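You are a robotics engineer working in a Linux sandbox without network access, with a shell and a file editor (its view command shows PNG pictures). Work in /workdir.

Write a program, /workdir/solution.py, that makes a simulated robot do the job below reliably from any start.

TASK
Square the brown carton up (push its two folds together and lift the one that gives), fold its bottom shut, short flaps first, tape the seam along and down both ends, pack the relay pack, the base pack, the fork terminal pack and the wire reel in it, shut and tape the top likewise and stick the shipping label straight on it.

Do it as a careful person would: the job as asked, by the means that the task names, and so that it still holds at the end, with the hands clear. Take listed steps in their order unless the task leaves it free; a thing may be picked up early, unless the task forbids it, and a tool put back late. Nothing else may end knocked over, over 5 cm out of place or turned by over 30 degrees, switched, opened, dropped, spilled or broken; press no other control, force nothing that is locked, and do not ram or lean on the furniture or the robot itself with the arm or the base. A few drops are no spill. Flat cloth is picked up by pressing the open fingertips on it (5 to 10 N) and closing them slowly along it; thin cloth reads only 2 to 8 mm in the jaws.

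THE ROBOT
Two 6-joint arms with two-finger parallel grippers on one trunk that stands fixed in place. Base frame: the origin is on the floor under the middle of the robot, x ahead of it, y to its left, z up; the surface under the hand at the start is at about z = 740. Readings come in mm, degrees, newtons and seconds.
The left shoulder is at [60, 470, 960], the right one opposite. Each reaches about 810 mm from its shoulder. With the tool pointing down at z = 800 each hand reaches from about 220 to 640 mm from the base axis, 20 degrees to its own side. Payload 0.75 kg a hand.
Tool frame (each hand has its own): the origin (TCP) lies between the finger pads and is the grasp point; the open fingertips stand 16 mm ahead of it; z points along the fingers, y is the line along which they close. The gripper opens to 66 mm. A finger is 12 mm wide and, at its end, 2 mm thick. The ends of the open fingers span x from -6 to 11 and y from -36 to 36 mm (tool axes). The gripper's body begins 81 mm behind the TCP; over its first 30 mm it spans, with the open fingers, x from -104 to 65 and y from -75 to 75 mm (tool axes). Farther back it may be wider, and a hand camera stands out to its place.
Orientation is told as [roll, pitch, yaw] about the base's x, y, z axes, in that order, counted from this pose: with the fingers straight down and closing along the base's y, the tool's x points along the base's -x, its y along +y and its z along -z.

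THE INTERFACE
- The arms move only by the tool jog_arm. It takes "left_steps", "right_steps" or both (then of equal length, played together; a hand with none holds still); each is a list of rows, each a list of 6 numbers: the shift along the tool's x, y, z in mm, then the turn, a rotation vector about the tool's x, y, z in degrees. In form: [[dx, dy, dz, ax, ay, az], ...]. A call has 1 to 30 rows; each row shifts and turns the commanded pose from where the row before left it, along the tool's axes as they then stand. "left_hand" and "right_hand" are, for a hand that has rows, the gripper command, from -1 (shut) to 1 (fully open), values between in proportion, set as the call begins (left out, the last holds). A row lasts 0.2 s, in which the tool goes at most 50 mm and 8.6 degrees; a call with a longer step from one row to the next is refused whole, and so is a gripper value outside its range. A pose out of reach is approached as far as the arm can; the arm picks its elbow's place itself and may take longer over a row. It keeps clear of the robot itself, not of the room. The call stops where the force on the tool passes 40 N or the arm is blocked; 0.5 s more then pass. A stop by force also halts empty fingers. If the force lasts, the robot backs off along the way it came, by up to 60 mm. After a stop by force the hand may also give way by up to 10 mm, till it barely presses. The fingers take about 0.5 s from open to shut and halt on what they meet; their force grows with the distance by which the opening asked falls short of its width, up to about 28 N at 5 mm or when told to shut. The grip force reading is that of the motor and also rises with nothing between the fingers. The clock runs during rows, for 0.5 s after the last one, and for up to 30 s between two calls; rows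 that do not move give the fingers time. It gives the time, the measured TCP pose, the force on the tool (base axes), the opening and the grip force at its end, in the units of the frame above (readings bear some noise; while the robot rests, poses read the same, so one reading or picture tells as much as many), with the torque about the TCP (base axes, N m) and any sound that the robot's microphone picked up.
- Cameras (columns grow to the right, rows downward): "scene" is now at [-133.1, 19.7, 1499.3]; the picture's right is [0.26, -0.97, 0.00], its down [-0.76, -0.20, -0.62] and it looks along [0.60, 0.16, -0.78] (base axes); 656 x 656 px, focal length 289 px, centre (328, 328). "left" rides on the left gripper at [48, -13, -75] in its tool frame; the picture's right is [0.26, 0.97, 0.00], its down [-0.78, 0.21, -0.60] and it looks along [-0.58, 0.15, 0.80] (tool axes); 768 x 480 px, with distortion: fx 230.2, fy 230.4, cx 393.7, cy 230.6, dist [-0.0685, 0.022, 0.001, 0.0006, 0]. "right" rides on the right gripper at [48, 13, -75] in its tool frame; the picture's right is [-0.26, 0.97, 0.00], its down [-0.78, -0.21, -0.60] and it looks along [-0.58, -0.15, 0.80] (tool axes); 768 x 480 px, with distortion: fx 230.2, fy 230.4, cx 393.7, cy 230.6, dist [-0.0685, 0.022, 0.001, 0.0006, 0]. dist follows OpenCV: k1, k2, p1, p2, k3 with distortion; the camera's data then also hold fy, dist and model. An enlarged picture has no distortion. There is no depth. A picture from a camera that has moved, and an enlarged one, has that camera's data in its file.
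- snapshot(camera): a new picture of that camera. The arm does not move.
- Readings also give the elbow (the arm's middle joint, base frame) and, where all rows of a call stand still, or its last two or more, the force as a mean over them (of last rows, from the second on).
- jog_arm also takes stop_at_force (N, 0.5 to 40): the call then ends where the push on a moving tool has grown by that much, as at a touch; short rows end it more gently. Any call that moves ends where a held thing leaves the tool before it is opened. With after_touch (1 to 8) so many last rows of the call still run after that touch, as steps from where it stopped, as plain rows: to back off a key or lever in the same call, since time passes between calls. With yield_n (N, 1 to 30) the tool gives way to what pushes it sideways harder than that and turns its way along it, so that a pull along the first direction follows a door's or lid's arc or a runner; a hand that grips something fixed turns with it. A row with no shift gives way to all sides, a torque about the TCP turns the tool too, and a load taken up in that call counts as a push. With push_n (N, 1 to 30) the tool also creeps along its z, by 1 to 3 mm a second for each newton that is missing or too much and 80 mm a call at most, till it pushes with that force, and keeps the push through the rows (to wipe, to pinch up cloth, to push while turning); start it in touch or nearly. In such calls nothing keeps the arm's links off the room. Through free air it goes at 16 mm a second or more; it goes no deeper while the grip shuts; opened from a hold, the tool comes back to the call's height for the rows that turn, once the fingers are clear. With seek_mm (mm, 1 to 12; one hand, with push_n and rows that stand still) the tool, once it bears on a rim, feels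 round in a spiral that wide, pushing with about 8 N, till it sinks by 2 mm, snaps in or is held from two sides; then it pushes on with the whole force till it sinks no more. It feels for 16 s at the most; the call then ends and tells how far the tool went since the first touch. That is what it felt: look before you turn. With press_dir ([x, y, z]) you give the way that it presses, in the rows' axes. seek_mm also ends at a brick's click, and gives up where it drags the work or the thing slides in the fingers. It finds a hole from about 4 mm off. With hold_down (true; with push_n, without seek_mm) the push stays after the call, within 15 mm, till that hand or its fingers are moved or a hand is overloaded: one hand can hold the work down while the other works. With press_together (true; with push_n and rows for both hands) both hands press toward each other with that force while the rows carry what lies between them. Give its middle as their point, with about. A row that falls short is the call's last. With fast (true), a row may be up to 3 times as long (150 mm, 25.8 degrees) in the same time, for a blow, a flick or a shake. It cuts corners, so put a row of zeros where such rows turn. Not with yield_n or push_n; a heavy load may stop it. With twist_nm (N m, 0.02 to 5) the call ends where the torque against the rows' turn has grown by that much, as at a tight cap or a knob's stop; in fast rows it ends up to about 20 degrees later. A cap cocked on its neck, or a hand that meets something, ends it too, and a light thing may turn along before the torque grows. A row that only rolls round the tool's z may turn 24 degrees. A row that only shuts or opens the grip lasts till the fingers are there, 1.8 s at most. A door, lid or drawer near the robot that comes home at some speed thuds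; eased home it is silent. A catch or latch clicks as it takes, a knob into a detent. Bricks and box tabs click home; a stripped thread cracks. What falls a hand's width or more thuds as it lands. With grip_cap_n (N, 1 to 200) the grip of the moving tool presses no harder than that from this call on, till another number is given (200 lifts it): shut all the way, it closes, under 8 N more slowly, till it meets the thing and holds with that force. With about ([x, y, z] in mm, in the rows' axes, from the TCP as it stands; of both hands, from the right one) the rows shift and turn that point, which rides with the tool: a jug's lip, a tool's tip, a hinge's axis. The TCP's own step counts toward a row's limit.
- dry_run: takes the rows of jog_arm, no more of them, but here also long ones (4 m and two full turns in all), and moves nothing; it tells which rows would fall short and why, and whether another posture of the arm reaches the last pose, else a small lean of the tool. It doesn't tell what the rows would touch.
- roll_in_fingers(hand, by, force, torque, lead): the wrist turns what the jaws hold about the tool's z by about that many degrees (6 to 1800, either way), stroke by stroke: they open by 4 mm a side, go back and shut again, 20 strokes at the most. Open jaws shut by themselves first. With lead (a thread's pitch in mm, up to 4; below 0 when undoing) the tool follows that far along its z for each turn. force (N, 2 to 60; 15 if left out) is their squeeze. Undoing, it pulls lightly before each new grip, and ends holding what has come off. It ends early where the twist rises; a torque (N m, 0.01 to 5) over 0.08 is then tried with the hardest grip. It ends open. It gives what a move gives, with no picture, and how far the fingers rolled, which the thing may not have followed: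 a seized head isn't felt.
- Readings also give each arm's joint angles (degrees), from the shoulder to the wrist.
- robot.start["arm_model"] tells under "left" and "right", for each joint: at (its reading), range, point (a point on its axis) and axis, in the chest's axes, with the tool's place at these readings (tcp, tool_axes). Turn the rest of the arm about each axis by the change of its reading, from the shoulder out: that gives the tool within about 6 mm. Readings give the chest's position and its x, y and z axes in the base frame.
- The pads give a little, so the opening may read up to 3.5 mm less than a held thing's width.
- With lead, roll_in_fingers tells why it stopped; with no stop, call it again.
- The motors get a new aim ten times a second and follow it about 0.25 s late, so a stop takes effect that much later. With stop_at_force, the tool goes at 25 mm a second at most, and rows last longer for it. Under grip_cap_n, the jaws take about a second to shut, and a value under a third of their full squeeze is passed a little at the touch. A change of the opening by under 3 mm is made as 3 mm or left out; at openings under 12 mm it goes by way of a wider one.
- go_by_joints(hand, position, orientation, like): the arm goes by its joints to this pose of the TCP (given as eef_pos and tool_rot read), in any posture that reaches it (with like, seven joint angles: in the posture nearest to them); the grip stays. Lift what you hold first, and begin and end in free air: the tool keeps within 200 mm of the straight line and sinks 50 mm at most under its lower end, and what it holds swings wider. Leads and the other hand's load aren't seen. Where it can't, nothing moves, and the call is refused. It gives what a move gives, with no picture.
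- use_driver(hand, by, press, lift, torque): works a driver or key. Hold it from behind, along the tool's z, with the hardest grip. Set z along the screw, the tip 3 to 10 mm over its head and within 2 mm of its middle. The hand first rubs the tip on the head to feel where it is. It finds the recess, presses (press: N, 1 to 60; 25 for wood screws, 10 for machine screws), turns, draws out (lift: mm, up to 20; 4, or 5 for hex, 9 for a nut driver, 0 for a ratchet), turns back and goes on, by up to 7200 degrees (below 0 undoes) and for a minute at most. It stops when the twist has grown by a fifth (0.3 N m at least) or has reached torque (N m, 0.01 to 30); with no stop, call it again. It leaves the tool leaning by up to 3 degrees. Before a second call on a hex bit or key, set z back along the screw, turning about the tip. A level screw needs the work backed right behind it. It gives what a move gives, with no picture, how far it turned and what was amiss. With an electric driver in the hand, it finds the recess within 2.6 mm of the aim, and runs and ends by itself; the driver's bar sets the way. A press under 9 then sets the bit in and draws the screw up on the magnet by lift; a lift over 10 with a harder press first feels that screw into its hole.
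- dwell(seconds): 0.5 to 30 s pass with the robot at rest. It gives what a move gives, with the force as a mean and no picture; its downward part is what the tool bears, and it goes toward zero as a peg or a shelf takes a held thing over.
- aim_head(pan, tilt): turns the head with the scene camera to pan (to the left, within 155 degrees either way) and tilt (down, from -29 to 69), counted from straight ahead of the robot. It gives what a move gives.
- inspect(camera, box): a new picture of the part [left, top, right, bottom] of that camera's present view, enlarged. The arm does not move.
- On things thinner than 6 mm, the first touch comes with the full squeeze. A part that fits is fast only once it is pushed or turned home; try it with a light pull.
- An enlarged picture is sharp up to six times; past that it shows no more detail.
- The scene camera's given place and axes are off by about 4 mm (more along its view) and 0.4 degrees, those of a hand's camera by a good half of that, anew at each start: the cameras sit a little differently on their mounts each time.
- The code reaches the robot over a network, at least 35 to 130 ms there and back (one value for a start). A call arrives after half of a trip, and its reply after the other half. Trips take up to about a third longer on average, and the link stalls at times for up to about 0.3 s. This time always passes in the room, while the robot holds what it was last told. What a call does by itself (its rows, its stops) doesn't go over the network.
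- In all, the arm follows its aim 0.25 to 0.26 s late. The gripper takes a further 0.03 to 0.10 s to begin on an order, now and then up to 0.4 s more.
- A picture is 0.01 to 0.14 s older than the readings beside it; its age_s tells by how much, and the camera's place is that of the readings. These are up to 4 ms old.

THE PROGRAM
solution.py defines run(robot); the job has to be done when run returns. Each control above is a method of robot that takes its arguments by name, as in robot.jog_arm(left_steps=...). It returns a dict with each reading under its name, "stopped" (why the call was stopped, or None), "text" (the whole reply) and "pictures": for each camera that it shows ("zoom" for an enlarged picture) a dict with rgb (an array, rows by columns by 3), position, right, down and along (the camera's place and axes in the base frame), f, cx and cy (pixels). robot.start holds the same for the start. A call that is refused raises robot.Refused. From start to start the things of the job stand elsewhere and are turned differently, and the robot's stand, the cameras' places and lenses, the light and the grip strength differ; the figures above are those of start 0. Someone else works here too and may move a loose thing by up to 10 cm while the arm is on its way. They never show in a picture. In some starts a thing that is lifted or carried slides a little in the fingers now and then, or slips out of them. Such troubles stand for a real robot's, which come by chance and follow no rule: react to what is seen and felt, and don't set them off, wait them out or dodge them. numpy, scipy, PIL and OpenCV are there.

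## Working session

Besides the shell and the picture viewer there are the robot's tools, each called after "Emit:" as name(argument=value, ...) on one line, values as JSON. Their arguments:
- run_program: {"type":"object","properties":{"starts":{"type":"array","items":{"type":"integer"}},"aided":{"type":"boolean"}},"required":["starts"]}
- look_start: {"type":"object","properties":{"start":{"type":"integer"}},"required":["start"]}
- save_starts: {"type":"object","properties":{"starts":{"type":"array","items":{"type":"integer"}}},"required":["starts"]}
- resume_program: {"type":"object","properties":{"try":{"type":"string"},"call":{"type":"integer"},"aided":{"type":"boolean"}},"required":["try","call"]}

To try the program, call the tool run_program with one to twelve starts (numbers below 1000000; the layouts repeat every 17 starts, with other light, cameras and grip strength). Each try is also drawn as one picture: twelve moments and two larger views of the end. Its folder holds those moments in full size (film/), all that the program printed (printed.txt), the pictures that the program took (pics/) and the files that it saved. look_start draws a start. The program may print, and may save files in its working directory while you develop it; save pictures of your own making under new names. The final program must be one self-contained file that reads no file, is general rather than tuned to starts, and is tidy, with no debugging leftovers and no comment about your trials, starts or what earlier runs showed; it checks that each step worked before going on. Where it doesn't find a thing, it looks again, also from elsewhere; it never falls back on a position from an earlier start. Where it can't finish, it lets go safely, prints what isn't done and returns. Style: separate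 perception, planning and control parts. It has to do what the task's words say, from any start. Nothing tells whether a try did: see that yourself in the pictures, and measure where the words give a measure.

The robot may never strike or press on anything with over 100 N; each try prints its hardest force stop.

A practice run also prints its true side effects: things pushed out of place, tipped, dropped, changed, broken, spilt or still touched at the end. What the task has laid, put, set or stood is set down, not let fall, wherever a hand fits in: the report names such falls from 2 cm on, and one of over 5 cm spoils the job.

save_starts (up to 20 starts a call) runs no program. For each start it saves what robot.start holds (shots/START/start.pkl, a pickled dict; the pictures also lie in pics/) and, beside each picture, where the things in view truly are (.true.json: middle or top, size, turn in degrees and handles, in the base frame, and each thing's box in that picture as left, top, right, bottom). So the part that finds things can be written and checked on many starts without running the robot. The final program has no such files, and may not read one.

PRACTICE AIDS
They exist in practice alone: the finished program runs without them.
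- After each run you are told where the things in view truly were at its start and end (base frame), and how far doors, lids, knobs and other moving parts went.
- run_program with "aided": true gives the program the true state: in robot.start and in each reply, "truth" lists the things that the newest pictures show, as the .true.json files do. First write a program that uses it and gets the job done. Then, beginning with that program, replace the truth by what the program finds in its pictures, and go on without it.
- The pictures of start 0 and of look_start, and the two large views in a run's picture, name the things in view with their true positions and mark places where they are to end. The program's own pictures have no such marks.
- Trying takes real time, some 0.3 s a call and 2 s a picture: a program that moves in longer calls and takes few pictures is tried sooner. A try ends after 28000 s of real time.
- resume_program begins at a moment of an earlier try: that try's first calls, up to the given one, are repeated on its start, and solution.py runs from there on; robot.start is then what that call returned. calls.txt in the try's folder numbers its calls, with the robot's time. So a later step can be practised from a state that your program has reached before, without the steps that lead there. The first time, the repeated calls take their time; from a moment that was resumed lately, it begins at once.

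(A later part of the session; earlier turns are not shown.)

```bash
cd /workdir; cat src/00* src/10_geometry.py src/20_models.py
```

```text
"""Squares up a flat carton, shuts and tapes its bottom, packs it, shuts and tapes its top and labels it.

Lengths are in mm, angles in degrees, forces in N. Poses are 4 x 4 matrices in the base frame;
the pose of a hand is that of the point between its fingertips, with the tool's axes.
"""
import contextlib
import functools
import itertools
import math
import re
from collections import namedtuple

import cv2
import numpy as np
from scipy.spatial.transform import Rotation

# ----------------------------------------------------------------------------------------------
# Geometry
# ----------------------------------------------------------------------------------------------

X, Y, Z = np.eye(3)


def sin(angle):
    return math.sin(math.radians(angle))


def cos(angle):
    return math.cos(math.radians(angle))


def bearing(y, x):
    return math.degrees(math.atan2(y, x))


def wrap(angle, period=360):
    return (angle + period / 2) % period - period / 2


def length(vector):
    return float(np.linalg.norm(vector))


def unit(vector):
    return np.asarray(vector, float) / length(vector)


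def shift(x=0, y=0, z=0):
    return np.array([[1, 0, 0, x], [0, 1, 0, y], [0, 0, 1, z], [0, 0, 0, 1]], float)


def rx(angle):
    c, s = cos(angle), sin(angle)
    return np.array([[1, 0, 0, 0], [0, c, -s, 0], [0, s, c, 0], [0, 0, 0, 1]])


def ry(angle):
    c, s = cos(angle), sin(angle)
    return np.array([[c, 0, s, 0], [0, 1, 0, 0], [-s, 0, c, 0], [0, 0, 0, 1]])


def rz(angle):
    c, s = cos(angle), sin(angle)
    return np.array([[c, -s, 0, 0], [s, c, 0, 0], [0, 0, 1, 0], [0, 0, 0, 1]])


def make_pose(position, axes):
    pose = shift(*position)
    pose[:3, :3] = axes
    return pose


def from_step(step):
    """The pose that a shift and a rotation vector stand for."""
    return make_pose(step[:3], cv2.Rodrigues(np.radians(np.asarray(step[3:], float)))[0])


def step_between(start, end):
    """The shift and rotation vector, in the axes of one pose, that lead to another."""
    change = inverse(start) @ end
    return np.r_[change[:3, 3], Rotation.from_matrix(change[:3, :3]).as_rotvec(degrees=True)]


def inverse(pose):
    return make_pose(-pose[:3, :3].T @ pose[:3, 3], pose[:3, :3].T)


def blend(start, end, share):
    return start @ from_step(step_between(start, end) * share)


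def place(pose, points):
    return np.asarray(points, float) @ pose[:3, :3].T + pose[:3, 3]


def yaw_of(pose):
    return bearing(pose[1, 0], pose[0, 0])


def pointing(position, along, camera_side):
    """A hand pose whose fingers point along one direction, with its camera toward another."""
    z = unit(along)
    x = unit(np.asarray(camera_side, float) - z * np.dot(camera_side, z))
    return make_pose(position, np.column_stack([x, np.cross(z, x), z]))


def block(xs, ys, zs):
    return np.array(list(itertools.product(xs, ys, zs)), float)


def drum(x, y, radius, zs, sides=24):
    turns = np.arange(sides) * 360 / sides
    return np.array([(x + radius * cos(a), y + radius * sin(a), z) for z in zs for a in turns])


def shape_of(*bodies):
    """Stacks convex bodies, each given by its corners, into one array."""
    most = max(len(body) for body in bodies)
    return np.array([np.resize(body, (most, 3)) for body in bodies])


# ----------------------------------------------------------------------------------------------
# Arm kinematics
# ----------------------------------------------------------------------------------------------

SIDE = {"left": 1, "right": -1}
SHOULDER = {hand: np.array([60.0, 470 * side, 960]) for hand, side in SIDE.items()}
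JOINT_SIGN = {"left": np.array([-1, 1, 1, -1, 1, -1]), "right": np.ones(6)}
JOINT_LOW = np.array([-175, -104, 2, -175, -105, -175])
JOINT_HIGH = np.array([175, 70, 178, 175, 126, 175])
ELBOW_OFFSET, UPPER_ARM, FOREARM, HAND_LENGTH = 59.55, 300, 300, 215.8
TIPS_FROM_TCP = shift(z=16)
REACH = 588
LINK_WEIGHT = 7.8


def other_hand(hand):
    return "right" if hand == "left" else "left"


def joint_frames(hand, joints):
    q = joints * JOINT_SIGN[hand]
    links = [shift(*SHOULDER[hand]) @ rz(q[0]), ry(q[1]), shift(ELBOW_OFFSET, 0, UPPER_ARM) @ ry(q[2]),
             shift(z=FOREARM) @ rz(q[3]), ry(q[4]), shift(z=HAND_LENGTH) @ rz(q[5])]
    return list(itertools.accumulate(links, np.matmul))


def hand_pose(hand, joints):
    return joint_frames(hand, joints)[-1]


def joint_axes(hand, frames):
    return np.array([frame[:3, axis] for frame, axis in zip(frames, (2, 1, 1, 2, 1, 2))]) * JOINT_SIGN[hand][:, None]


def lever_arms(hand, joints, point):
    """For each joint, the motion of a point of the hand in m per radian."""
    frames = joint_frames(hand, joints)
    point = place(frames[-1], point)
    return np.cross(joint_axes(hand, frames), [point - frame[:3, 3] for frame in frames]) / 1000


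def weight_torques(hand, joints):
    """The torque in N m that the arm's own weight puts on each joint."""
    frames = joint_frames(hand, joints)
    centres = np.array([place(frames[link], (0, 0, along)) for link, along in ((1, 210), (2, 180), (5, -126))])
    levers = [(centres[first:] - frame[:3, 3]).sum(0) for frame, first in zip(frames, (0, 0, 1, 2, 2, 2))]
    return -LINK_WEIGHT * np.cross(joint_axes(hand, frames), levers)[:, 2] / 1000


def wrist_from_shoulder(hand, pose):
    return pose[:3, 3] - HAND_LENGTH * pose[:3, 2] - SHOULDER[hand]


def spare_reach(hand, pose):
    return REACH - length(wrist_from_shoulder(hand, pose))


def within_reach(hand, pose):
    """The pose, leaned about its fingertips toward the shoulder as far as is needed to reach it."""
    if spare_reach(hand, pose) >= 0:
        return pose
    tips = pose[:3, 3] - SHOULDER[hand]
    allowed = (tips @ tips + HAND_LENGTH ** 2 - REACH ** 2) / (2 * HAND_LENGTH * length(tips))
    if allowed > 1:
        raise Setback(f"a place is beyond the reach of the {hand} hand")
    local = pose[:3, :3].T @ unit(tips)
    lean = math.degrees(math.acos(local[2]) - math.acos(allowed))
    return pose @ from_step(np.r_[0, 0, 0, unit(np.cross(Z, local)) * lean])


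def postures(hand, pose):
    """The two sets of joint angles that reach a pose, with the wrist bent either way."""
    pose = within_reach(hand, pose)
    wrist = wrist_from_shoulder(hand, pose)
    upper, kink = math.hypot(ELBOW_OFFSET, UPPER_ARM), bearing(ELBOW_OFFSET, UPPER_ARM)
    bend = math.degrees(math.acos((wrist @ wrist - upper ** 2 - FOREARM ** 2) / (2 * upper * FOREARM)))
    waist = bearing(wrist[1], wrist[0])
    shoulder = (bearing(length(wrist[:2]), wrist[2]) - kink
                - bearing(FOREARM * sin(bend), upper + FOREARM * cos(bend)))
    rest = (rz(waist) @ ry(shoulder + bend + kink)).T @ pose
    pitch = math.degrees(math.acos(min(1, max(-1, rest[2, 2]))))
    return [JOINT_SIGN[hand] * (waist, shoulder, bend + kink, bearing(s * rest[1, 2], s * rest[0, 2]),
                                s * pitch, bearing(s * rest[2, 1], -s * rest[2, 0])) for s in (1, -1)]


def nearest_posture(hand, pose, joints):
    changes = [wrap(posture - joints) for posture in postures(hand, pose)]
    return joints + min(changes, key=length)


def joint_margin(joints):
    """How far the joints are from their ends; a degree of the shoulder counts threefold, as it moves the hand most."""
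    return np.min(np.minimum(joints - JOINT_LOW, JOINT_HIGH - joints) * (1, 3, 1, 1, 1, 1))


class Setback(Exception):
    """A step did not go as planned."""


# ----------------------------------------------------------------------------------------------
# What the things look like
# ----------------------------------------------------------------------------------------------

TABLE = 740
HALF_LENGTH, HALF_WIDTH, HALF_HEIGHT, FLAP, CARD = 110, 75, 50.7, 75, 3
SHORT_HINGE_DROP = 3.5
CREASE_SECONDS = 18
WALL_OVERBEND = 137
OPEN, SHUT = (0, 0, 0, 0), (90, 90, 90, 90)


def on_table(x, y, yaw, height=0):
    return shift(x, y, TABLE + height) @ rz(yaw)


def spot_of(pose):
    return np.array([*pose[:2, 3], yaw_of(pose)])


def carton_shape(corner=90, upper=OPEN, lower=OPEN):
    """Walls and flaps about the carton's middle. Flap angles, inward, are for the +x, +y, -x and -y sides."""
    across = HALF_WIDTH * np.array([cos(corner), sin(corner), 0])
    bodies = []
    for index in range(4):
        is_long = index % 2
        half = HALF_LENGTH if is_long else HALF_WIDTH
        wall = rz(180 * (index // 2)) @ (shift(*across) @ rz(90) if is_long
                                         else shift(HALF_LENGTH) @ rz(corner - 90)) @ shift(CARD / 2)
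        faces = (-CARD / 2, CARD / 2)
        hinge = HALF_HEIGHT - (0 if is_long else SHORT_HINGE_DROP)
        flap = block(faces, (2.3 - half, half - 2.3), (0, FLAP + 0.5))
        bodies.append(place(wall, block(faces, (-half - 1, half + 1), (-hinge, hinge))))
        bodies.append(place(wall @ shift(z=hinge) @ ry(-upper[index]), flap))
        bodies.append(place(wall @ rx(180) @ shift(z=hinge) @ ry(-lower[index]), flap))
    return np.array(bodies)


class Carton(namedtuple("Carton", "pose is_upright flaps")):
    """A squared carton that stands on its open top flaps, or upright on its bottom; `flaps` are the upper ones."""

    @property
    def middle(self):
        return self.pose @ shift(z=HALF_HEIGHT + (CARD / 2 if self.is_upright else FLAP + 0.5))

    @property
    def rim(self):
        """The frame at the height of the long flaps' hinges."""
        return self.middle @ shift(z=HALF_HEIGHT)

    def bodies(self, corner=90):
        return place(self.middle, carton_shape(corner, self.flaps, SHUT if self.is_upright else OPEN))


def sleeve_middle(rise):
    """The middle of a lying carton, from the middle of its lowest wall; its z points to the bottom flaps."""
    return make_pose((0, -HALF_WIDTH * cos(rise), CARD + HALF_WIDTH * sin(rise)), np.column_stack([-Y, Z, -X]))


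def sleeve_shape(rise):
    """The carton lying on a long wall, with its short walls risen from the flat by an angle."""
    return place(sleeve_middle(rise), carton_shape(rise))


MAY_HIDE_CARD = ("dark", "blue", "green", "red")
FLAT_RISE = 2
FLAT_CARTON = sleeve_shape(FLAT_RISE)

Item = namedtuple("Item", "colour size is_round")
ITEMS = {"relay pack": Item("blue", (90, 50, 38), False),
         "base pack": Item("green", (82, 52, 34), False),
         "fork terminal pack": Item("red", (66, 46, 30), False),
         "wire reel": Item("yellow", (56, 56, 36), True)}


def box_shape(long, wide, high):
    return shape_of(block((-long / 2, long / 2), (-wide / 2, wide / 2), (0, high)))


REEL_DISC = shape_of(drum(0, 0, 19.2, (36,)))
LABEL_LENGTH, LABEL_WIDTH, FEEDER_HEIGHT = 114, 76, 75
LABEL = box_shape(LABEL_LENGTH, LABEL_WIDTH, 0.2)
FED_LABEL = LABEL + FEEDER_HEIGHT * Z
FEEDER = box_shape(118, 120, FEEDER_HEIGHT) + 26 * X

GUN_HEIGHT = 29
GUN_HANDLE = np.vstack([block((-154.5, -26), (-23, -8), (-13, 13)), block((-151, -29), (-26.5, -4.5), (-13, 13)),
                        block((-151, -29), (-23, -8), (-17, 17))])
GUN = shape_of(GUN_HANDLE, drum(34, 10.5, 52.2, (-25, 25), 32))
ROLLER, ROLLER_RADIUS = np.array([141.5, -50.5, 0]), 12

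HAND_BODY = np.vstack([block((-6, 11), (-36, 36), (0,)), block((-25, 25), (-75, 75), (-97, -127)),
                       block((-104,), (-22, 22), (-106, -151)), block((65,), (-20, 20), (-97,)),
                       block((-35, 35), (-35, 35), (-250,))])

cat: 'src/00*': No such file or directory
```

```bash
cd /workdir; cat src/30_perception.py src/35_finding.py
```

```text
# ----------------------------------------------------------------------------------------------
# Perception: pictures, colours and outlines
# ----------------------------------------------------------------------------------------------

Layer = namedtuple("Layer", "evidence polygons")
Outline = namedtuple("Outline", "body first second share normals")
Fit = namedtuple("Fit", "values seen agreement")
HIDDEN = 0.15


def ramp(values, zero, one):
    return np.clip((values - zero) / (one - zero), 0, 1)


def camera_pose(picture):
    left, _, right = np.linalg.svd(np.column_stack([picture["right"], picture["down"], picture["along"]]))
    return make_pose(picture["position"], left @ right)


def sample(image, pixels, outside=0):
    return cv2.remap(image, np.float32(pixels), None, cv2.INTER_LINEAR, borderValue=outside)


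class View:
    """A picture with its camera's pose. `cast` is the colour in which that camera shows the grey table."""

    def __init__(self, picture, camera, cast=None):
        self.camera = camera
        self.focal = picture["f"]
        self.centre = np.array([picture["cx"], picture["cy"]]) - 0.5
        self.rgb = np.asarray(picture["rgb"])
        self.cast = cast

    def table_colour(self):
        grid = block(range(300, 600, 10), range(-600, 260, 10), (TABLE,))
        colours = sample(self.rgb, self.pixels(grid)[None])[0]
        paleness = colours.min(1)
        return np.median(colours[paleness >= np.percentile(paleness[paleness > 0], 70)], axis=0)

    def pixels(self, points, camera=None):
        local = place(inverse(self.camera if camera is None else camera), points)
        return local[..., :2] / np.maximum(local[..., 2:], 5) * self.focal + self.centre

    def points(self, pixels, height):
        """Where the rays through pixels meet a level plane."""
        rays = (np.asarray(pixels, float) - self.centre) / self.focal
        rays = np.concatenate([rays, np.ones_like(rays[..., :1])], -1) @ self.camera[:3, :3].T
        return self.camera[:3, 3] + rays * (height - self.camera[2, 3]) / rays[..., 2:]

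    def colours(self):
        """For each colour, how surely each pixel has it, from 0 to 1."""
        cast = self.table_colour() if self.cast is None else self.cast
        red, green, blue = np.moveaxis(np.float32((cv2.GaussianBlur(self.rgb, (0, 0), 0.8) + 3.0) / cast), -1, 0)
        light = np.maximum.reduce([red, green, blue])
        warm, cold = np.log(red / green), np.log(blue / green)
        vivid = np.log(light / np.minimum.reduce([red, green, blue]))
        return {
            "card": (ramp(warm - cold, 0.2, 0.36) * ramp(warm, 0.02, 0.1) * ramp(warm, 0.6, 0.5)
                     * ramp(cold, -0.06, -0.14) * ramp(cold, -1.0, -0.8) * ramp(light, 1.5, 1.3)),
            "red": ramp(warm + 0.6 * cold, 0.22, 0.42) * ramp(warm, 0.2, 0.4),
            "orange": ramp(warm - cold, 0.6, 0.8) * ramp(warm, 0.25, 0.32),
            "yellow": ramp(cold, -0.5, -0.9) * ramp(warm, 0.42, 0.34) * ramp(warm, -0.1, 0),
            "green": ramp(warm, -0.12, -0.3) * ramp(cold, 0, -0.12),
            "blue": ramp(cold - warm, 0.3, 0.55) * ramp(cold, 0.1, 0.2),
            "white": ramp(light, 0.55, 0.85) * ramp(vivid, 0.34, 0.2),
            "dark": ramp(light, 0.5, 0.36) * ramp(vivid, 0.7, 0.5),
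            "grey": ramp(light, 0.4, 0.5) * ramp(light, 1.45, 1.3) * ramp(vivid, 0.18, 0.12),
        }

    def evidence(self, *wanted, hiding=("dark",)):
        """1 where a pixel has a wanted colour, about 0 where it has one that may hide them, else -1."""
        shown = np.maximum.reduce([self.colours[name] for name in wanted])
        hidden = np.maximum.reduce([shown * 0] + [self.colours[name] for name in hiding])
        return shown + (1 - shown) * ((1 + HIDDEN) * hidden - 1)


def silhouette(polygons, size):
    mask = np.zeros(size, np.float32)
    for corners in np.clip(polygons, -20000, 20000):
        cv2.fillConvexPoly(mask, cv2.convexHull(np.int32(corners * 16)), 1, shift=4)
    return mask


def outline_points(outline, polygons):
    first, second = polygons[outline.body, outline.first], polygons[outline.body, outline.second]
    return first + (second - first) * outline.share[:, None]


def trace(polygons, size, spacing=6):
    """Points along the joint outline of projected convex bodies, as places on their edges."""
    rows = []
    for body, corners in enumerate(polygons):
        hull = cv2.convexHull(np.float32(corners), returnPoints=False).ravel()
        for first, second in zip(hull, np.roll(hull, -1)):
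            edge = corners[second] - corners[first]
            count = min(150, int(length(edge) / spacing + 0.6))
            rows += [(body, first, second, (k + 0.5) / count, *(edge[::-1] * (1, -1) / length(edge)))
                     for k in range(count)]
    rows = np.reshape(rows or [(0, 0, 0, 0, 1, 0)], (-1, 6))
    outline = Outline(*rows[:, :3].T.astype(int), rows[:, 3], rows[:, 4:])
    beyond = outline_points(outline, polygons) + outline.normals * np.reshape((2.5, 7), (2, 1, 1))
    free = sample(silhouette(polygons, size), beyond, outside=1).max(0) < 0.5
    return Outline(*(part[free] for part in outline))


def profiles(evidence, outline, points, reach):
    """The evidence along each normal of an outline, from inside to outside."""
    if not len(points):
        return np.zeros((0, 2 * reach + 1))
    return sample(evidence, points[:, None] + outline.normals[:, None] * np.arange(-reach, reach + 1)[:, None])


def find_edges(evidence, outline, points, reach):
    """How far out from each outline point the thing's edge is seen, and whether it is seen at all."""
    wide = 8
    sums = np.pad(np.cumsum(profiles(evidence, outline, points, reach + wide), 1), ((0, 0), (1, 0)))
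    middle = np.arange(wide, sums.shape[1] - wide)
    steps = [(2 * sums[:, middle] - sums[:, middle - width] - sums[:, middle + width]) / width for width in (wide, 3)]
    offsets = middle - reach - wide - 0.5
    score = steps[0] + steps[1] - 0.5 * np.abs(offsets) / (reach + 5)
    rows, best = np.arange(len(points)), np.clip(score.argmax(1), 1, len(middle) - 2)
    before, peak, after = (score[rows, best + k] for k in (-1, 0, 1))
    fraction = np.clip((after - before) / np.maximum(4 * peak - 2 * before - 2 * after, 1e-3), -0.5, 0.5)
    return offsets[best] + fraction, steps[0][rows, best] > 1.35


def judge(layers, values):
    """The share of the outlines that the pictures confirm, of all and of those that they show."""
    confirmed = refuted = total = 0
    for evidence, polygons in layers:
        outline = trace(polygons(values), evidence.shape)
        across = profiles(evidence, outline, outline_points(outline, polygons(values)), 6)
        inner, outer = across[:, :3].mean(1), across[:, -3:].mean(1)
        confirmed += np.sum((inner > 0.4) & (outer < -0.4))
        refuted += np.sum((inner < -0.4) | (outer > 0.5))
        total += len(inner)
    return Fit(values, confirmed / max(total, 1), confirmed / max(confirmed + refuted, 1))


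def fit_outlines(layers, guess, spread, reaches=(40, 25, 15, 8, 5, 5), noise=4.0):
    """Adjusts values, each held near its guess by its spread, until the outlines lie on the edges seen."""
    guess, spread = np.asarray(guess, float), np.asarray(spread, float)
    scaled = np.zeros(len(guess))
    for reach in reaches:
        values = guess + scaled * spread
        slopes, gaps = [], []
        for evidence, polygons in layers:
            outline = trace(polygons(values), evidence.shape)
            points = outline_points(outline, polygons(values))
            offsets, seen = find_edges(evidence, outline, points, reach)
            moves = [outline_points(outline, polygons(values + nudge)) - points for nudge in np.diag(spread / 100)]
            slopes.append((np.array(moves) * outline.normals).sum(2).T[seen] * 100)
            gaps.append(offsets[seen])
        slopes, gaps = np.vstack(slopes), np.concatenate(gaps)
        change = np.zeros(len(guess))
        for tolerance in reach / np.array([1, 2, 3, 4, 4]):
            weights = 1 / (1 + ((gaps - slopes @ change) / tolerance) ** 2) / noise ** 2
            change = np.linalg.solve(slopes.T * weights @ slopes + np.eye(len(guess)),
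                                     slopes.T * weights @ gaps - scaled)
        scaled += change
    return judge(layers, guess + scaled * spread)


def slide_to_match(view, evidence, shape, spot, within):
    """Slides a shape over the table to where it covers the most evidence; gives that amount and the place."""
    scale = 4
    small = cv2.resize(evidence, None, fx=1 / scale, fy=1 / scale, interpolation=cv2.INTER_AREA)
    spot = np.array(spot, float)
    for reach in (within, within / 4 + 10, 8):
        bodies = place(on_table(*spot), shape)
        middle = bodies.mean((0, 1))
        margin = math.ceil(reach * view.focal / length(middle - view.camera[:3, 3]) / scale)
        mask = silhouette((view.pixels(bodies) + 0.5) / scale - 0.5, small.shape)
        _, score, _, best = cv2.minMaxLoc(cv2.matchTemplate(np.pad(small, margin), mask, cv2.TM_CCORR))
        spot[:2] += (view.points(view.pixels(middle) + (np.array(best) - margin) * scale, middle[2]) - middle)[:2]
    return score, spot


def best_match(view, evidence, shape, spots, within):
    return max((slide_to_match(view, evidence, shape, spot, within) for spot in spots), key=lambda match: match[0])[1]


def fit_on_table(view, evidence, shape, spot):
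    layer = Layer(evidence, lambda values: view.pixels(place(on_table(*values), shape)))
    return fit_outlines([layer], spot, (30, 30, 30))


def calibrate(scene, spot, sightings, mounts):
    """The errors of the joints' readings and of the cameras' mounts, from many views of the flat carton."""
    def corrected(values):
        parts = dict(zip(("scene", "left", "right"), np.reshape(values[3:21], (3, 6))))
        return ({name: mounts[name] @ from_step(step) for name, step in parts.items()},
                dict(zip(SIDE, np.reshape(values[21:], (2, 6)))))

    def polygons(view, name, joints, values):
        true_mounts, offsets = corrected(values)
        carrier = hand_pose(name, joints + offsets[name]) if name in SIDE else np.eye(4)
        return view.pixels(place(on_table(*values[:3]), FLAT_CARTON), carrier @ true_mounts[name])

    layers = [Layer(view.evidence("card", hiding=MAY_HIDE_CARD), functools.partial(polygons, view, name, joints))
              for name, joints, view in [("scene", None, scene), *sightings]]
    spread = np.repeat((20, 4, 0.4, 1.8, 0.25, 1.8, 0.25, 0.8, 2.5, 0.8, 2.5), 3)
    fit = fit_outlines(layers, np.r_[spot, np.zeros(30)], spread, reaches=(90, 60, 40, 25, 15, 8, 5, 5))
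    return fit, *corrected(fit.values)


# ----------------------------------------------------------------------------------------------
# Perception: the things of the job
# ----------------------------------------------------------------------------------------------

Thing = namedtuple("Thing", "pose size")
Sleeve = namedtuple("Sleeve", "pose rise")
Bench = namedtuple("Bench", "near far left")
WIDE_REACHES = (50, 30, 20, 12, 8, 5)


def require(fit, what, seen=0.45, agreement=0.8):
    if fit.seen < seen or fit.agreement < agreement:
        raise Setback(f"the {what} is not seen as expected")
    return fit.values


def blobs(mask, least_area):
    contours, _ = cv2.findContours(np.uint8(mask), cv2.RETR_EXTERNAL, cv2.CHAIN_APPROX_SIMPLE)
    return [hull for hull in map(cv2.convexHull, contours) if cv2.contourArea(hull) >= least_area]


def filled(evidence):
    """Counts what a coloured rim encloses, such as a printed label, as part of the thing."""
    mask = np.zeros(evidence.shape, np.uint8)
    for hull in blobs(evidence > 0.5, 20):
        cv2.fillConvexPoly(mask, hull, 1)
    return np.where(cv2.erode(mask, np.ones((3, 3))) > 0, np.float32(1), evidence)


def without(view, evidence, bodies):
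    """The evidence with what belongs to other known bodies struck out."""
    mask = cv2.dilate(silhouette(view.pixels(bodies), evidence.shape), np.ones((9, 9)))
    return np.minimum(evidence, 1 - mask)


def find_bench(view, known):
    """The table's near and left edges, and the foot of the leaflet, which stands below its brown drawings."""
    xs, ys = np.arange(180, 420, 2), np.arange(-500, 600, 2)
    grey = sample(view.colours["grey"], view.pixels(block(xs, ys, (TABLE,))).reshape(len(xs), -1, 2))
    near = np.argmin(np.cumsum(grey[:, ys < 200].mean(1) - 0.42)[xs < 320])
    strip = grey[near + 3:near + 22, ys >= 0].mean(0)
    drawings = without(view, view.evidence("card", "orange"), known) > 0.5
    feet = [view.points(hull[:, 0], TABLE + 22) for hull in blobs(drawings, 100)]
    feet = [foot[:, 0].min() for foot in feet if foot[:, 0].min() > xs[near] + 340 and abs(foot[:, 1].mean()) < 480]
    return Bench(xs[near], min(feet, default=xs[near] + 390), 2 * np.argmax(np.cumsum(strip - 0.6)))


def spot_item(view, item, gun):
    """The rough place of an item in a view of the whole table."""
    evidence = without(view, filled(view.evidence(item.colour, hiding=())), place(gun, GUN))
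    shape = shape_of(drum(0, 0, item.size[1] / 2, (6, item.size[2])))
    score, spot = slide_to_match(view, np.maximum(evidence, -0.1), shape, (430, 50, 0), 420)
    if score < 3:
        raise Setback(f"nothing {item.colour} is in view")
    return on_table(*spot)


def fit_item(view, item, rough):
    """An item's place in a close view, with its size as it lies."""
    if item.is_round:
        evidence = view.evidence(item.colour, hiding=())
        ringed = evidence - cv2.blur(evidence, (45, 45)) + 2 * cv2.blur(view.colours["dark"], (45, 45)) * (evidence > 0)
        spot = best_match(view, evidence + ringed, REEL_DISC, [(*rough[:2, 3], 0)], 30)
        return Thing(on_table(*require(fit_on_table(view, evidence, REEL_DISC, spot), "reel")[:2], 0), item.size)
    evidence = filled(view.evidence(item.colour))
    fits = {}
    for size in (item.size, *(tuple(np.take(item.size, order)) for order in ((0, 2, 1), (1, 2, 0)))):
        spot = best_match(view, evidence, box_shape(*size), [(*rough[:2, 3], a) for a in range(0, 180, 15)], 40)
        fits[size] = fit_on_table(view, evidence, box_shape(*size), spot)
    size = max(fits, key=lambda size: fits[size].agreement + 0.1 * (size == item.size))
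    return Thing(on_table(*require(fits[size], f"{item.colour} pack", agreement=0.7)), size)


def spot_feeder(view):
    behind_base = silhouette(view.pixels(shape_of(block((330, 900), (-900, 700), (TABLE,)))), view.rgb.shape[:2])
    return on_table(*best_match(view, view.colours["dark"] * behind_base - 0.25, FEEDER, [(560, 80, 0)], 220))


def fit_fed_label(view, rough):
    """The label on its feeder; its x points from the overhanging end to the other."""
    spots = [(*rough[:2, 3], yaw) for yaw in range(-40, 41, 10)]
    feeder = best_match(view, view.colours["dark"] - 0.25, FEEDER, spots, 50)
    evidence = cv2.morphologyEx(view.evidence("white", hiding=()), cv2.MORPH_CLOSE, np.ones((7, 7)))
    return on_table(*require(fit_on_table(view, evidence, FED_LABEL, feeder), "label", agreement=0.7))


def spot_gun(view):
    spots = [(480, -550, yaw) for yaw in range(-180, 180, 15)]
    return on_table(*best_match(view, view.evidence("red", "orange"), GUN + GUN_HEIGHT * Z, spots, 300), GUN_HEIGHT)


def fit_lying_gun(view, rough):
    evidence, shape = view.evidence("red", "orange"), GUN + GUN_HEIGHT * Z
    spot = best_match(view, evidence, shape, [(*rough[:2, 3], yaw_of(rough) + a) for a in (-12, 0, 12)], 30)
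    return on_table(*require(fit_on_table(view, evidence, shape, spot), "tape gun", 0.3, 0.7), GUN_HEIGHT)


def spot_sleeve(view):
    """The rough place of the lying carton and the rise of its short walls."""
    evidence = view.evidence("card", hiding=())
    matches = [(*slide_to_match(view, evidence, sleeve_shape(rise), (400, -120, yaw), 300), rise)
               for rise in (FLAT_RISE, 30, 60, 90) for yaw in range(-60, 61, 12)]
    _, spot, rise = max(matches, key=lambda match: match[0])
    return Sleeve(on_table(*spot), rise)


def fit_sleeve(view, rough):
    layer = Layer(view.evidence("card", hiding=MAY_HIDE_CARD),
                  lambda values: view.pixels(place(on_table(*values[:3]), sleeve_shape(values[3]))))
    _, spot = slide_to_match(view, layer.evidence, sleeve_shape(rough.rise), spot_of(rough.pose), 40)
    fit = fit_outlines([layer], (*spot, rough.rise), (30, 30, 20, 1 + abs(rough.rise) / 3), WIDE_REACHES)
    *spot, rise = require(fit, "lying carton", 0.4, 0.65)
    return Sleeve(on_table(*spot), rise)


def spot_carton(view, carton):
    shape = carton._replace(pose=np.eye(4)).bodies()
    spots = [spot_of(carton.pose) + (0, 0, turn) for turn in range(-90, 90, 12)]
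    return carton._replace(pose=on_table(*best_match(view, view.evidence("card", hiding=()), shape, spots, 200)))


def fit_carton(view, rough):
    """The standing carton's place, and the angles of those flaps that show in its outline."""
    def fitted(values):
        return Carton(on_table(*values[:3]), rough.is_upright, tuple(values[4:]))

    layer = Layer(view.evidence("card", hiding=MAY_HIDE_CARD),
                  lambda values: view.pixels(fitted(values).bodies(values[3])))
    _, spot = slide_to_match(view, layer.evidence, rough._replace(pose=np.eye(4)).bodies(), spot_of(rough.pose), 30)
    spread = (20, 20, 15, 3, *(2 if angle > 70 else 15 for angle in rough.flaps))
    return fitted(require(fit_outlines([layer], (*spot, 90, *rough.flaps), spread, WIDE_REACHES), "carton", 0.35, 0.7))
```

```bash
cd /workdir; cat src/40_planning.py src/42_room.py src/44_carton.py
```

```text
# ----------------------------------------------------------------------------------------------
# Planning: motion
# ----------------------------------------------------------------------------------------------

Press = namedtuple("Press", "pose force")


def pose_of(waypoint):
    return waypoint.pose if isinstance(waypoint, Press) else waypoint


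def force_of(waypoint):
    return np.asarray(waypoint.force, float) if isinstance(waypoint, Press) else np.zeros(3)


def lowest_point(pose):
    return place(pose, HAND_BODY)[:, 2].min()


def raised(pose, height):
    return shift(z=max(0, height - lowest_point(pose))) @ pose


def rows_needed(start, end, speed, turn):
    step = step_between(start, end)
    return max(1, math.ceil(length(step[:3]) / speed), math.ceil(length(step[3:]) / turn))


def padded(paths):
    most = max(map(len, paths.values()))
    return {hand: list(path) + [path[-1]] * (most - len(path)) for hand, path in paths.items()}


def smoothed(tracks):
    """Splits rows in which a joint goes far, eases into the end and drops the starting point."""
    result = {hand: [] for hand in tracks}
    count = max(map(len, tracks.values()))
    for row in range(1, count):
        widest = max(np.abs(track[row][0] - track[row - 1][0]).max() for track in tracks.values())
        shares = np.linspace(0, 1, math.ceil(widest / 12 + 1e-6) + 1)
        if row == count - 1:
            shares = np.insert(shares, -1, 1 - 0.3 * shares[1])
        for hand, track in tracks.items():
            result[hand] += [tuple(before + (after - before) * share
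                                   for before, after in zip(track[row - 1], track[row])) for share in shares[1:]]
    return result


def straight_tracks(starts, paths, speed):
    """Joint angles and forces, row by row, that take hands straight from waypoint to waypoint."""
    tracks = {hand: [start] for hand, start in starts.items()}
    for waypoints in zip(*padded(paths).values()):
        legs = {hand: (hand_pose(hand, tracks[hand][-1][0]), within_reach(hand, pose_of(waypoint)))
                for hand, waypoint in zip(paths, waypoints)}
        forces = {hand: (tracks[hand][-1][1], force_of(waypoint)) for hand, waypoint in zip(paths, waypoints)}
        rows = max(*(rows_needed(*leg, speed, min(7, 2 + speed / 3)) for leg in legs.values()),
                   *(math.ceil(length(after - before) / 3) for before, after in forces.values()))
        for hand, share in itertools.product(paths, np.arange(1, rows + 1) / rows):
            joints = nearest_posture(hand, blend(*legs[hand], share), tracks[hand][-1][0])
            if joint_margin(joints) < min(5, joint_margin(starts[hand][0])):
                raise Setback(f"a joint of the {hand} arm would reach its end")
            tracks[hand].append((joints, forces[hand][0] * (1 - share) + forces[hand][1] * share))
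    return smoothed(tracks)


def split_long_rows(paths):
    """Divides rows that are longer than the robot allows, for all hands alike."""
    result = {hand: path[:1] for hand, path in paths.items()}
    for row in range(1, max(map(len, paths.values()))):
        parts = max(rows_needed(path[row - 1], path[row], 49, 8.5) for path in paths.values())
        for hand, path in paths.items():
            result[hand] += [blend(path[row - 1], path[row], (part + 1) / parts) for part in range(parts)]
    return result


def path_margin(hand, joints, path):
    """How near the joints come to their ends on a path that is begun in a posture."""
    margin = joint_margin(joints)
    for start, end in itertools.pairwise(map(pose_of, path)):
        rows = rows_needed(start, end, 30, 10)
        for row in range(rows):
            joints = nearest_posture(hand, blend(start, end, (row + 1) / rows), joints)
            margin = min(margin, joint_margin(joints))
    return margin


def best_posture(hand, path):
    return max(postures(hand, pose_of(path[0])), key=lambda joints: min(15, path_margin(hand, joints, path)))


def route_by_parking(start, end):
    """A route that turns the wrist only in the parked place."""
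    route = [start, np.r_[PARKED[:3], start[3:]], np.r_[PARKED[:3], end[3:]], end]
    return [joints for before, joints in itertools.pairwise(route) if length(joints - before) > 0.1]


def route_between(hand, start, end, above):
    """A route in the joints that keeps the hand up."""
    heights = [lowest_point(hand_pose(hand, joints)) for joints in np.linspace(start, end, 16)]
    if min(heights) > min(above, heights[0], heights[-1]) - 10 and start[4] * end[4] > 0 and abs(end - start)[3] < 130:
        return [end]
    return route_by_parking(start, end)


def viewing_postures(hand, mount, target, count):
    """Postures, as unlike each other as may be, in which a hand's camera sees a point past the fingers."""
    sight = mount[:3, :3] @ (0, -sin(20), cos(20))
    eye = inverse(pointing(mount[:3, 3], sight, X))
    options = []
    for x, y, z, roll in itertools.product((220, 330, 440), (20, 170, 320), (1000, 1130), range(0, 360, 30)):
        position = np.array([x, y * SIDE[hand], z])
        pose = pointing(position, target - position, -X) @ rz(roll) @ eye
        body = place(pose, HAND_BODY)
        if 10 < spare_reach(hand, pose) < 300 and body[:, 2].min() > 900 and body[:, 0].max() < 540:
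            options += [joints for joints in postures(hand, pose)
                        if joint_margin(joints) > 15 and abs(joints[4]) > 20 and 290 < length(target - position) < 620]
    chosen = [min(options, key=lambda joints: length(joints - PARKED))]
    weights = np.array([3, 2, 2, 1, 1, 1])
    while len(chosen) < count:
        chosen.append(max(options, key=lambda joints: min(length((joints - other) * weights) for other in chosen)))
    return sorted(chosen, key=lambda joints: (joints[4] < 0, joints[3]))


# ----------------------------------------------------------------------------------------------
# Planning: room on the table
# ----------------------------------------------------------------------------------------------

def fixtures(bench, label, gun):
    """Boxes around what has to stay where it is."""
    gun = gun @ shift(z=-GUN_HEIGHT)
    return [Thing(label @ shift(26), (118, 120, FEEDER_HEIGHT)), Thing(label, (LABEL_LENGTH, LABEL_WIDTH, FEEDER_HEIGHT)),
            Thing(gun @ shift(34, 10), (96, 104, 58)), Thing(gun @ shift(0, -33), (308, 58, 54)),
            Thing(on_table(bench.far + 50, 0, 0), (100, 900, 320)), Thing(on_table(22, 0, 0, 45), (300, 1200, 48))]


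def gaps(points, things):
    """The distance from each point to the nearest thing, below 0 inside one."""
    nearest = np.full(np.shape(points)[:-1], 1000.0)
    for pose, size in things:
        beyond = np.abs(place(inverse(pose), points) - size[2] / 2 * Z) - np.divide(size, 2)
        nearest = np.minimum(nearest, np.linalg.norm(np.maximum(beyond, 0), axis=-1) + np.minimum(beyond.max(-1), 0))
    return nearest


def lattice(*spans, spacing=22):
    return block(*(np.linspace(low, high, math.ceil(abs(high - low) / spacing) + 1) for low, high in spans))


def box_cloud(size):
    return lattice((-size[0] / 2, size[0] / 2), (-size[1] / 2, size[1] / 2), (0, size[2]))


@functools.cache
def hand_cloud(opening):
    fingers = [block((-6 - 0.18 * back, 11 + 0.14 * back), (-1, 1), (-back,)) * (1, opening / 2 + 3 + 0.4 * back, 1)
               for back in range(0, 97, 16)]
    return np.vstack([*fingers, lattice((-25, 25), (-75, 75), (-97, -97), spacing=50), HAND_BODY[4:],
                      block((-78, -52, 45), (-22, 22), (-103,))])


def poses_along(path, spacing=25):
    path = list(map(pose_of, path))
    return path[:1] + [blend(start, end, share) for start, end in itertools.pairwise(path)
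                       for share in np.linspace(0, 1, rows_needed(start, end, spacing, 15) + 1)[1:]]


def clearance(poses, cloud, things):
    return gaps(np.array([place(pose, cloud) for pose in poses]), things).min()


def item_hold(thing, spin, lean, tilt=0):
    """A hand's pose on an item, in the item's frame: leaned about the line of closing, and tilted across it."""
    height = max(thing.size[2] - 9, 24 + 33 * sin(abs(tilt)) / 2)
    return shift(z=height) @ rz(spin) @ rx(tilt) @ ry(180 + lean) @ TIPS_FROM_TCP


def way_in(pose):
    return [shift(z=15) @ pose @ shift(z=-45), pose @ shift(z=-30), pose]


def item_grasps(hand, thing, obstacles, leans=(0, -15, 15, -30, 30, -45, 45), tilts=(0, -10, 10, -20, 20)):
    """The ways for a hand to take an item, as (cost, spin, lean, tilt), the best first."""
    spins = range(0, 360, 30 if thing.size[0] == thing.size[1] else 180)
    options = []
    for spin, lean, tilt in itertools.product(spins, leans, tilts):
        pose = thing.pose @ item_hold(thing, spin, lean, tilt)
        if spare_reach(hand, shift(z=10) @ pose) > 0 and max(map(joint_margin, postures(hand, pose))) > 12:
            room = min(clearance(way_in(pose), hand_cloud(66), obstacles), lowest_point(pose) - TABLE + 6)
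            options.append((abs(lean) / 15 + abs(tilt) / 5 + max(0, 7 - room), spin, lean, tilt))
    return sorted(option for option in options if option[0] < 14)


def aside_merit(x, inner_edge):
    return np.minimum(inner_edge, 290) - 0.04 * x - 2 * np.maximum(0, x - 590)


def places_aside(thing, bench, obstacles):
    """Free places for an item, with room for the fingers, as (merit, pose), the farthest out of the way first."""
    cloud = np.vstack([box_cloud(thing.size), block((-12, 12), (-44, 44), (25,))])
    grid = block(np.arange(bench.near + 36, 600, 6), np.arange(bench.left - 38, -60, -4), (0,))
    options = []
    for yaw in (0, 90):
        half = np.abs(place(rz(yaw), np.divide(thing.size, 2)))
        spots = grid[(grid[:, 0] - half[0] > bench.near + 14) & (grid[:, 1] + half[1] < bench.left - 12)]
        spots = spots[gaps(spots[:, None] + place(on_table(0, 0, yaw), cloud), obstacles).min(1) > 12]
        options += [(aside_merit(x, y - half[1]) - yaw / 9 - y / 100, x, y, yaw) for x, y, _ in spots]
    return [(merit, on_table(*spot)) for merit, *spot in sorted(options, reverse=True)]


def carrying_way(thing, goal, obstacles):
    """The lowest way for an item to another place that clears what stands between."""
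    for height in (18, 58, 95):
        way = [shift(z=height) @ thing.pose, shift(z=height) @ goal]
        if clearance(poses_along(way), box_cloud(np.add(thing.size, (0, 30, 0))), obstacles) > 12:
            break
    return way + [shift(z=8) @ goal, goal]


def plan_setting_aside(thing, bench, others, fixed):
    """The hand, grasp and way that get an item further out of the carton's way, or None if it is well placed."""
    obstacles = others + fixed
    finger_room = [Thing(other.pose, (20, 76, 30)) for other in others]
    needed = aside_merit(thing.pose[0, 3], place(thing.pose, box_cloud(thing.size))[:, 1].min()) + 16
    places = [(merit, goal @ rz(turn)) for merit, goal in places_aside(thing, bench, obstacles + finger_room)
              if merit > needed for turn in (0, 180)]
    if not places:
        return None
    grasps = sorted((cost + 2.5 * (hand == "right"), hand, *angles)
                    for hand in SIDE for cost, *angles in item_grasps(hand, thing, obstacles)[:6])
    plans = []
    for cost, hand, spin, lean, tilt in grasps:
        grasp, hold = thing.pose @ item_hold(thing, spin, lean, tilt), item_hold(thing, spin // 180 * 180, lean)
        held = Thing(thing.pose @ rz(spin % 180), thing.size)
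        goals = (option for option in places if hand == grasps[0][1] and spare_reach(hand, option[1] @ hold) > 12)
        for merit, goal in itertools.islice(goals, 4):
            path = [pose @ hold for pose in carrying_way(held, goal, obstacles)]
            if path_margin(hand, best_posture(hand, [grasp, *path]), [grasp, *path]) > 10:
                plans.append((merit - 5 * cost - length(step_between(grasp, path[-1])[3:]) / 60, hand, grasp, path))
    if not plans and needed < 160:
        raise Setback("no hand can take an item out of the way")
    return max(plans, key=lambda plan: plan[0])[1:] if plans else None


def squaring_place(bench, obstacles):
    """Where the flat carton, the hands at its folds and its overbent walls have the most room."""
    cloud = np.vstack([lattice((-128, 128), (-262, 112), (8, 8)), lattice((-40, 40), (-310, 150), (8, 8)),
                       *(lattice((-125, 125), (y, y), ((y - 110) * 0.55,) * 2) for y in range(130, 250, 20))])
    spots = itertools.product(np.arange(max(310, bench.near + 70), 400, 10), range(-70, 31, 10))
    return on_table(*max(spots, key=lambda spot: min(25, clearance([on_table(*spot, 0)], cloud, obstacles))
                         - length(np.subtract(spot, (bench.near + 125, -10))) / 10), 0)


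def dragging_way(start, goal, obstacles):
    """The flat carton's way to its place, by the detour that keeps it clearest of other things."""
    cloud = lattice((-127, 127), (-261, 111), (8, 8))
    first, last = (np.r_[pose[:2, 3], yaw_of(pose)] for pose in (start, goal))
    ways = [[start, on_table(*(first + (last - first) * shares)), goal]
            for shares in itertools.product((0.5, 1, 0), (0.5, 0.2, 0.8), (0.5, 1, 0))]
    return max(ways, key=lambda way: sum(min(0, clearance([pose], cloud, obstacles) - 15) for pose in poses_along(way)))


# ----------------------------------------------------------------------------------------------
# Planning: handling the carton
# ----------------------------------------------------------------------------------------------

ROLLING_HEIGHT, SQUEEZE = 250, 8


def steps(first, last, most):
    return np.linspace(first, last, max(1, math.ceil(abs(last - first) / most)) + 1)


def from_side(hand, position, slope, camera_side=-Z):
    """A hand that points from its own side toward the other, and down by a slope."""
    return pointing(position, (0, -SIDE[hand] * cos(slope), -sin(slope)), camera_side)


def dragging_path(way):
    """The open right fingertips press on the flat carton's middle and pull against the table's friction."""
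    touch = from_side("right", (0, -75, 9), 75)
    path = [way[0] @ shift(z=25) @ touch, Press(way[0] @ touch, -7 * Z)]
    for start, end in itertools.pairwise(pose @ touch for pose in way):
        travel = (end - start)[:3, 3]
        path += [Press(pose, 3.5 * travel / (length(travel) + 2) - 7 * Z) for pose in (start, end)]
    return path + [way[-1] @ shift(z=25) @ touch]


def fold_point(rise, radius):
    """A point on the way of the fold that gives, in the lying carton's frame."""
    return np.array([0, -HALF_LENGTH - radius * cos(rise), CARD + radius * sin(rise)])


def closing_in_paths(sleeve):
    """Both hands come down beside the flat carton's folds, till they nearly touch the table."""
    stances = {"left": (HALF_LENGTH + 7, 7.5, 42), "right": (-HALF_LENGTH - 2 * HALF_WIDTH - 7, 6.5, 60)}
    return {hand: [sleeve @ from_side(hand, (0, y + SIDE[hand] * out, z + up), slope)
                   for out, up in ((16, 28), (9, 5), (0, 0))] for hand, (y, z, slope) in stances.items()}


def blocking_pose(sleeve):
    return Press(closing_in_paths(sleeve)["left"][-1], -4 * Z)


def lifting_path(sleeve):
    """The right hand pushes its fold toward the other one, and lifts it."""
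    forces = {rise: np.interp(rise, (0, 30, 75), (13, 11, 2)) for rise in (0, *range(5, 76, 10))}
    return [Press(sleeve @ from_side("right", fold_point(rise, 152), 60),
                  (sleeve[:3, 1] * cos(rise / 2) - Z * sin(rise / 2)) * force) for rise, force in forces.items()]


def astride_fold(sleeve, rise, radius=144):
    """The right hand with its fingers on either side of the lifted fold."""
    return sleeve @ from_side("right", fold_point(rise, radius), max(32, 15 + 0.4 * rise), -X)


def raising_path(sleeve, first, last):
    """Near upright the hand bears down, so that the carton does not slide away."""
    return [Press(astride_fold(sleeve, rise), -Z * np.interp(rise, (70, 90, 110, 135), (0, 6, 6, 3)))
            for rise in steps(first, last, 10)]


def squeezing(frame, half_gap, roll, slope, force=0):
    """Both hands' open fingertips on opposite walls, rolled about the line between them."""
    return {hand: Press(frame @ shift(y=side * half_gap) @ rx(side * slope) @ ry(roll) @ from_side(hand, (0, 0, 0), 0),
                        -side * force * frame[:3, 1]) for hand, side in SIDE.items()}


def by_hand(stages):
    return {hand: [stage[hand] for stage in stages] for hand in stages[0]}


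def rolling_paths(start, goal, half_gap, rolls, slopes):
    """The hands come in, squeeze the carton between them, roll it in the air, set it down and go off."""
    high = shift(z=TABLE + ROLLING_HEIGHT - goal[2, 3]) @ goal
    coming = [squeezing(start @ shift(z=up), half_gap + out, rolls[0], slopes[0]) for out, up in ((45, 70), (18, 0))]
    rolling = [squeezing(start, half_gap, rolls[0], slopes[0]), squeezing(start, half_gap, rolls[0], slopes[0], SQUEEZE),
               squeezing(start @ shift(z=85), half_gap, rolls[0], slopes[0] / 2, SQUEEZE),
               *(squeezing(high, half_gap, roll, 0, SQUEEZE) for roll in steps(*rolls, 45)),
               *(squeezing(goal @ shift(z=up), half_gap, rolls[1], slopes[1], SQUEEZE) for up in (25, -3))]
    going = [squeezing(goal @ shift(z=up), half_gap + out, rolls[1], slopes[1]) for out, up in ((0, -3), (18, 5), (50, 90))]
    return by_hand(coming), by_hand(rolling), by_hand(going)


def standing_up_paths(sleeve, goal):
    """The fingertips lie one above the other on the short walls, which keeps the carton from folding up."""
    start = sleeve.pose @ shift(*sleeve_middle(sleeve.rise)[:3, 3]) @ shift(z=22)
    return rolling_paths(start, goal.middle @ rz(90) @ shift(22), HALF_LENGTH + CARD + 1, (-90, 0), (0, 15))


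def turning_over_paths(carton, goal):
    return rolling_paths(carton.middle @ shift(z=-12), goal.middle @ shift(z=12), HALF_WIDTH + CARD + 1,
                         (-180, 0), (24, 28))


def short_flap_paths(rim):
    """Both hands fold the short flaps in at once, so that their pushes cancel, and bend them well past level."""
    paths = {}
    for hand, side in SIDE.items():
        out = -side * X
        aside = Y * np.sign(place(inverse(rim), SHOULDER[hand])[1])
        points = [(-45, 100, 22), (-14, 45, 22), *((45 * sin(a) - 5 * cos(a), 45 * cos(a) + 5 * sin(a), 22 - a / 9)
                                                   for a in range(0, 91, 15)), (36, -16, 9), (27, -29, 8)]
        paths[hand] = [rim @ pointing(out * (HALF_LENGTH + 1.5 - inward) - 18 * aside + (up - SHORT_HINGE_DROP) * Z,
                                      -sin(lean) * out - sin(15) * aside - cos(lean) * Z, aside)
                       for inward, up, lean in points]
    return paths


def pinching_long_flaps(rim, up=0):
    return {hand: within_reach(hand, rim @ pointing((-side * 50, side * (HALF_WIDTH + 1.5), 44 + up),
                                                    (side * lean, 0, -1), -side * X))
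            for (hand, side), lean in zip(SIDE.items(), (0.55, 0.1))}


def turning_paths(carton, goal):
    """Each hand takes a long flap by its edge; they lift the carton a little and turn it."""
    spots = np.linspace(spot_of(carton.pose), spot_of(goal.pose), 8)
    return by_hand([pinching_long_flaps(carton.rim, 60), pinching_long_flaps(carton.rim),
                    *(pinching_long_flaps(carton._replace(pose=on_table(*spot)).rim, 25) for spot in spots),
                    pinching_long_flaps(goal.rim, -2), pinching_long_flaps(goal.rim, 60)])
```

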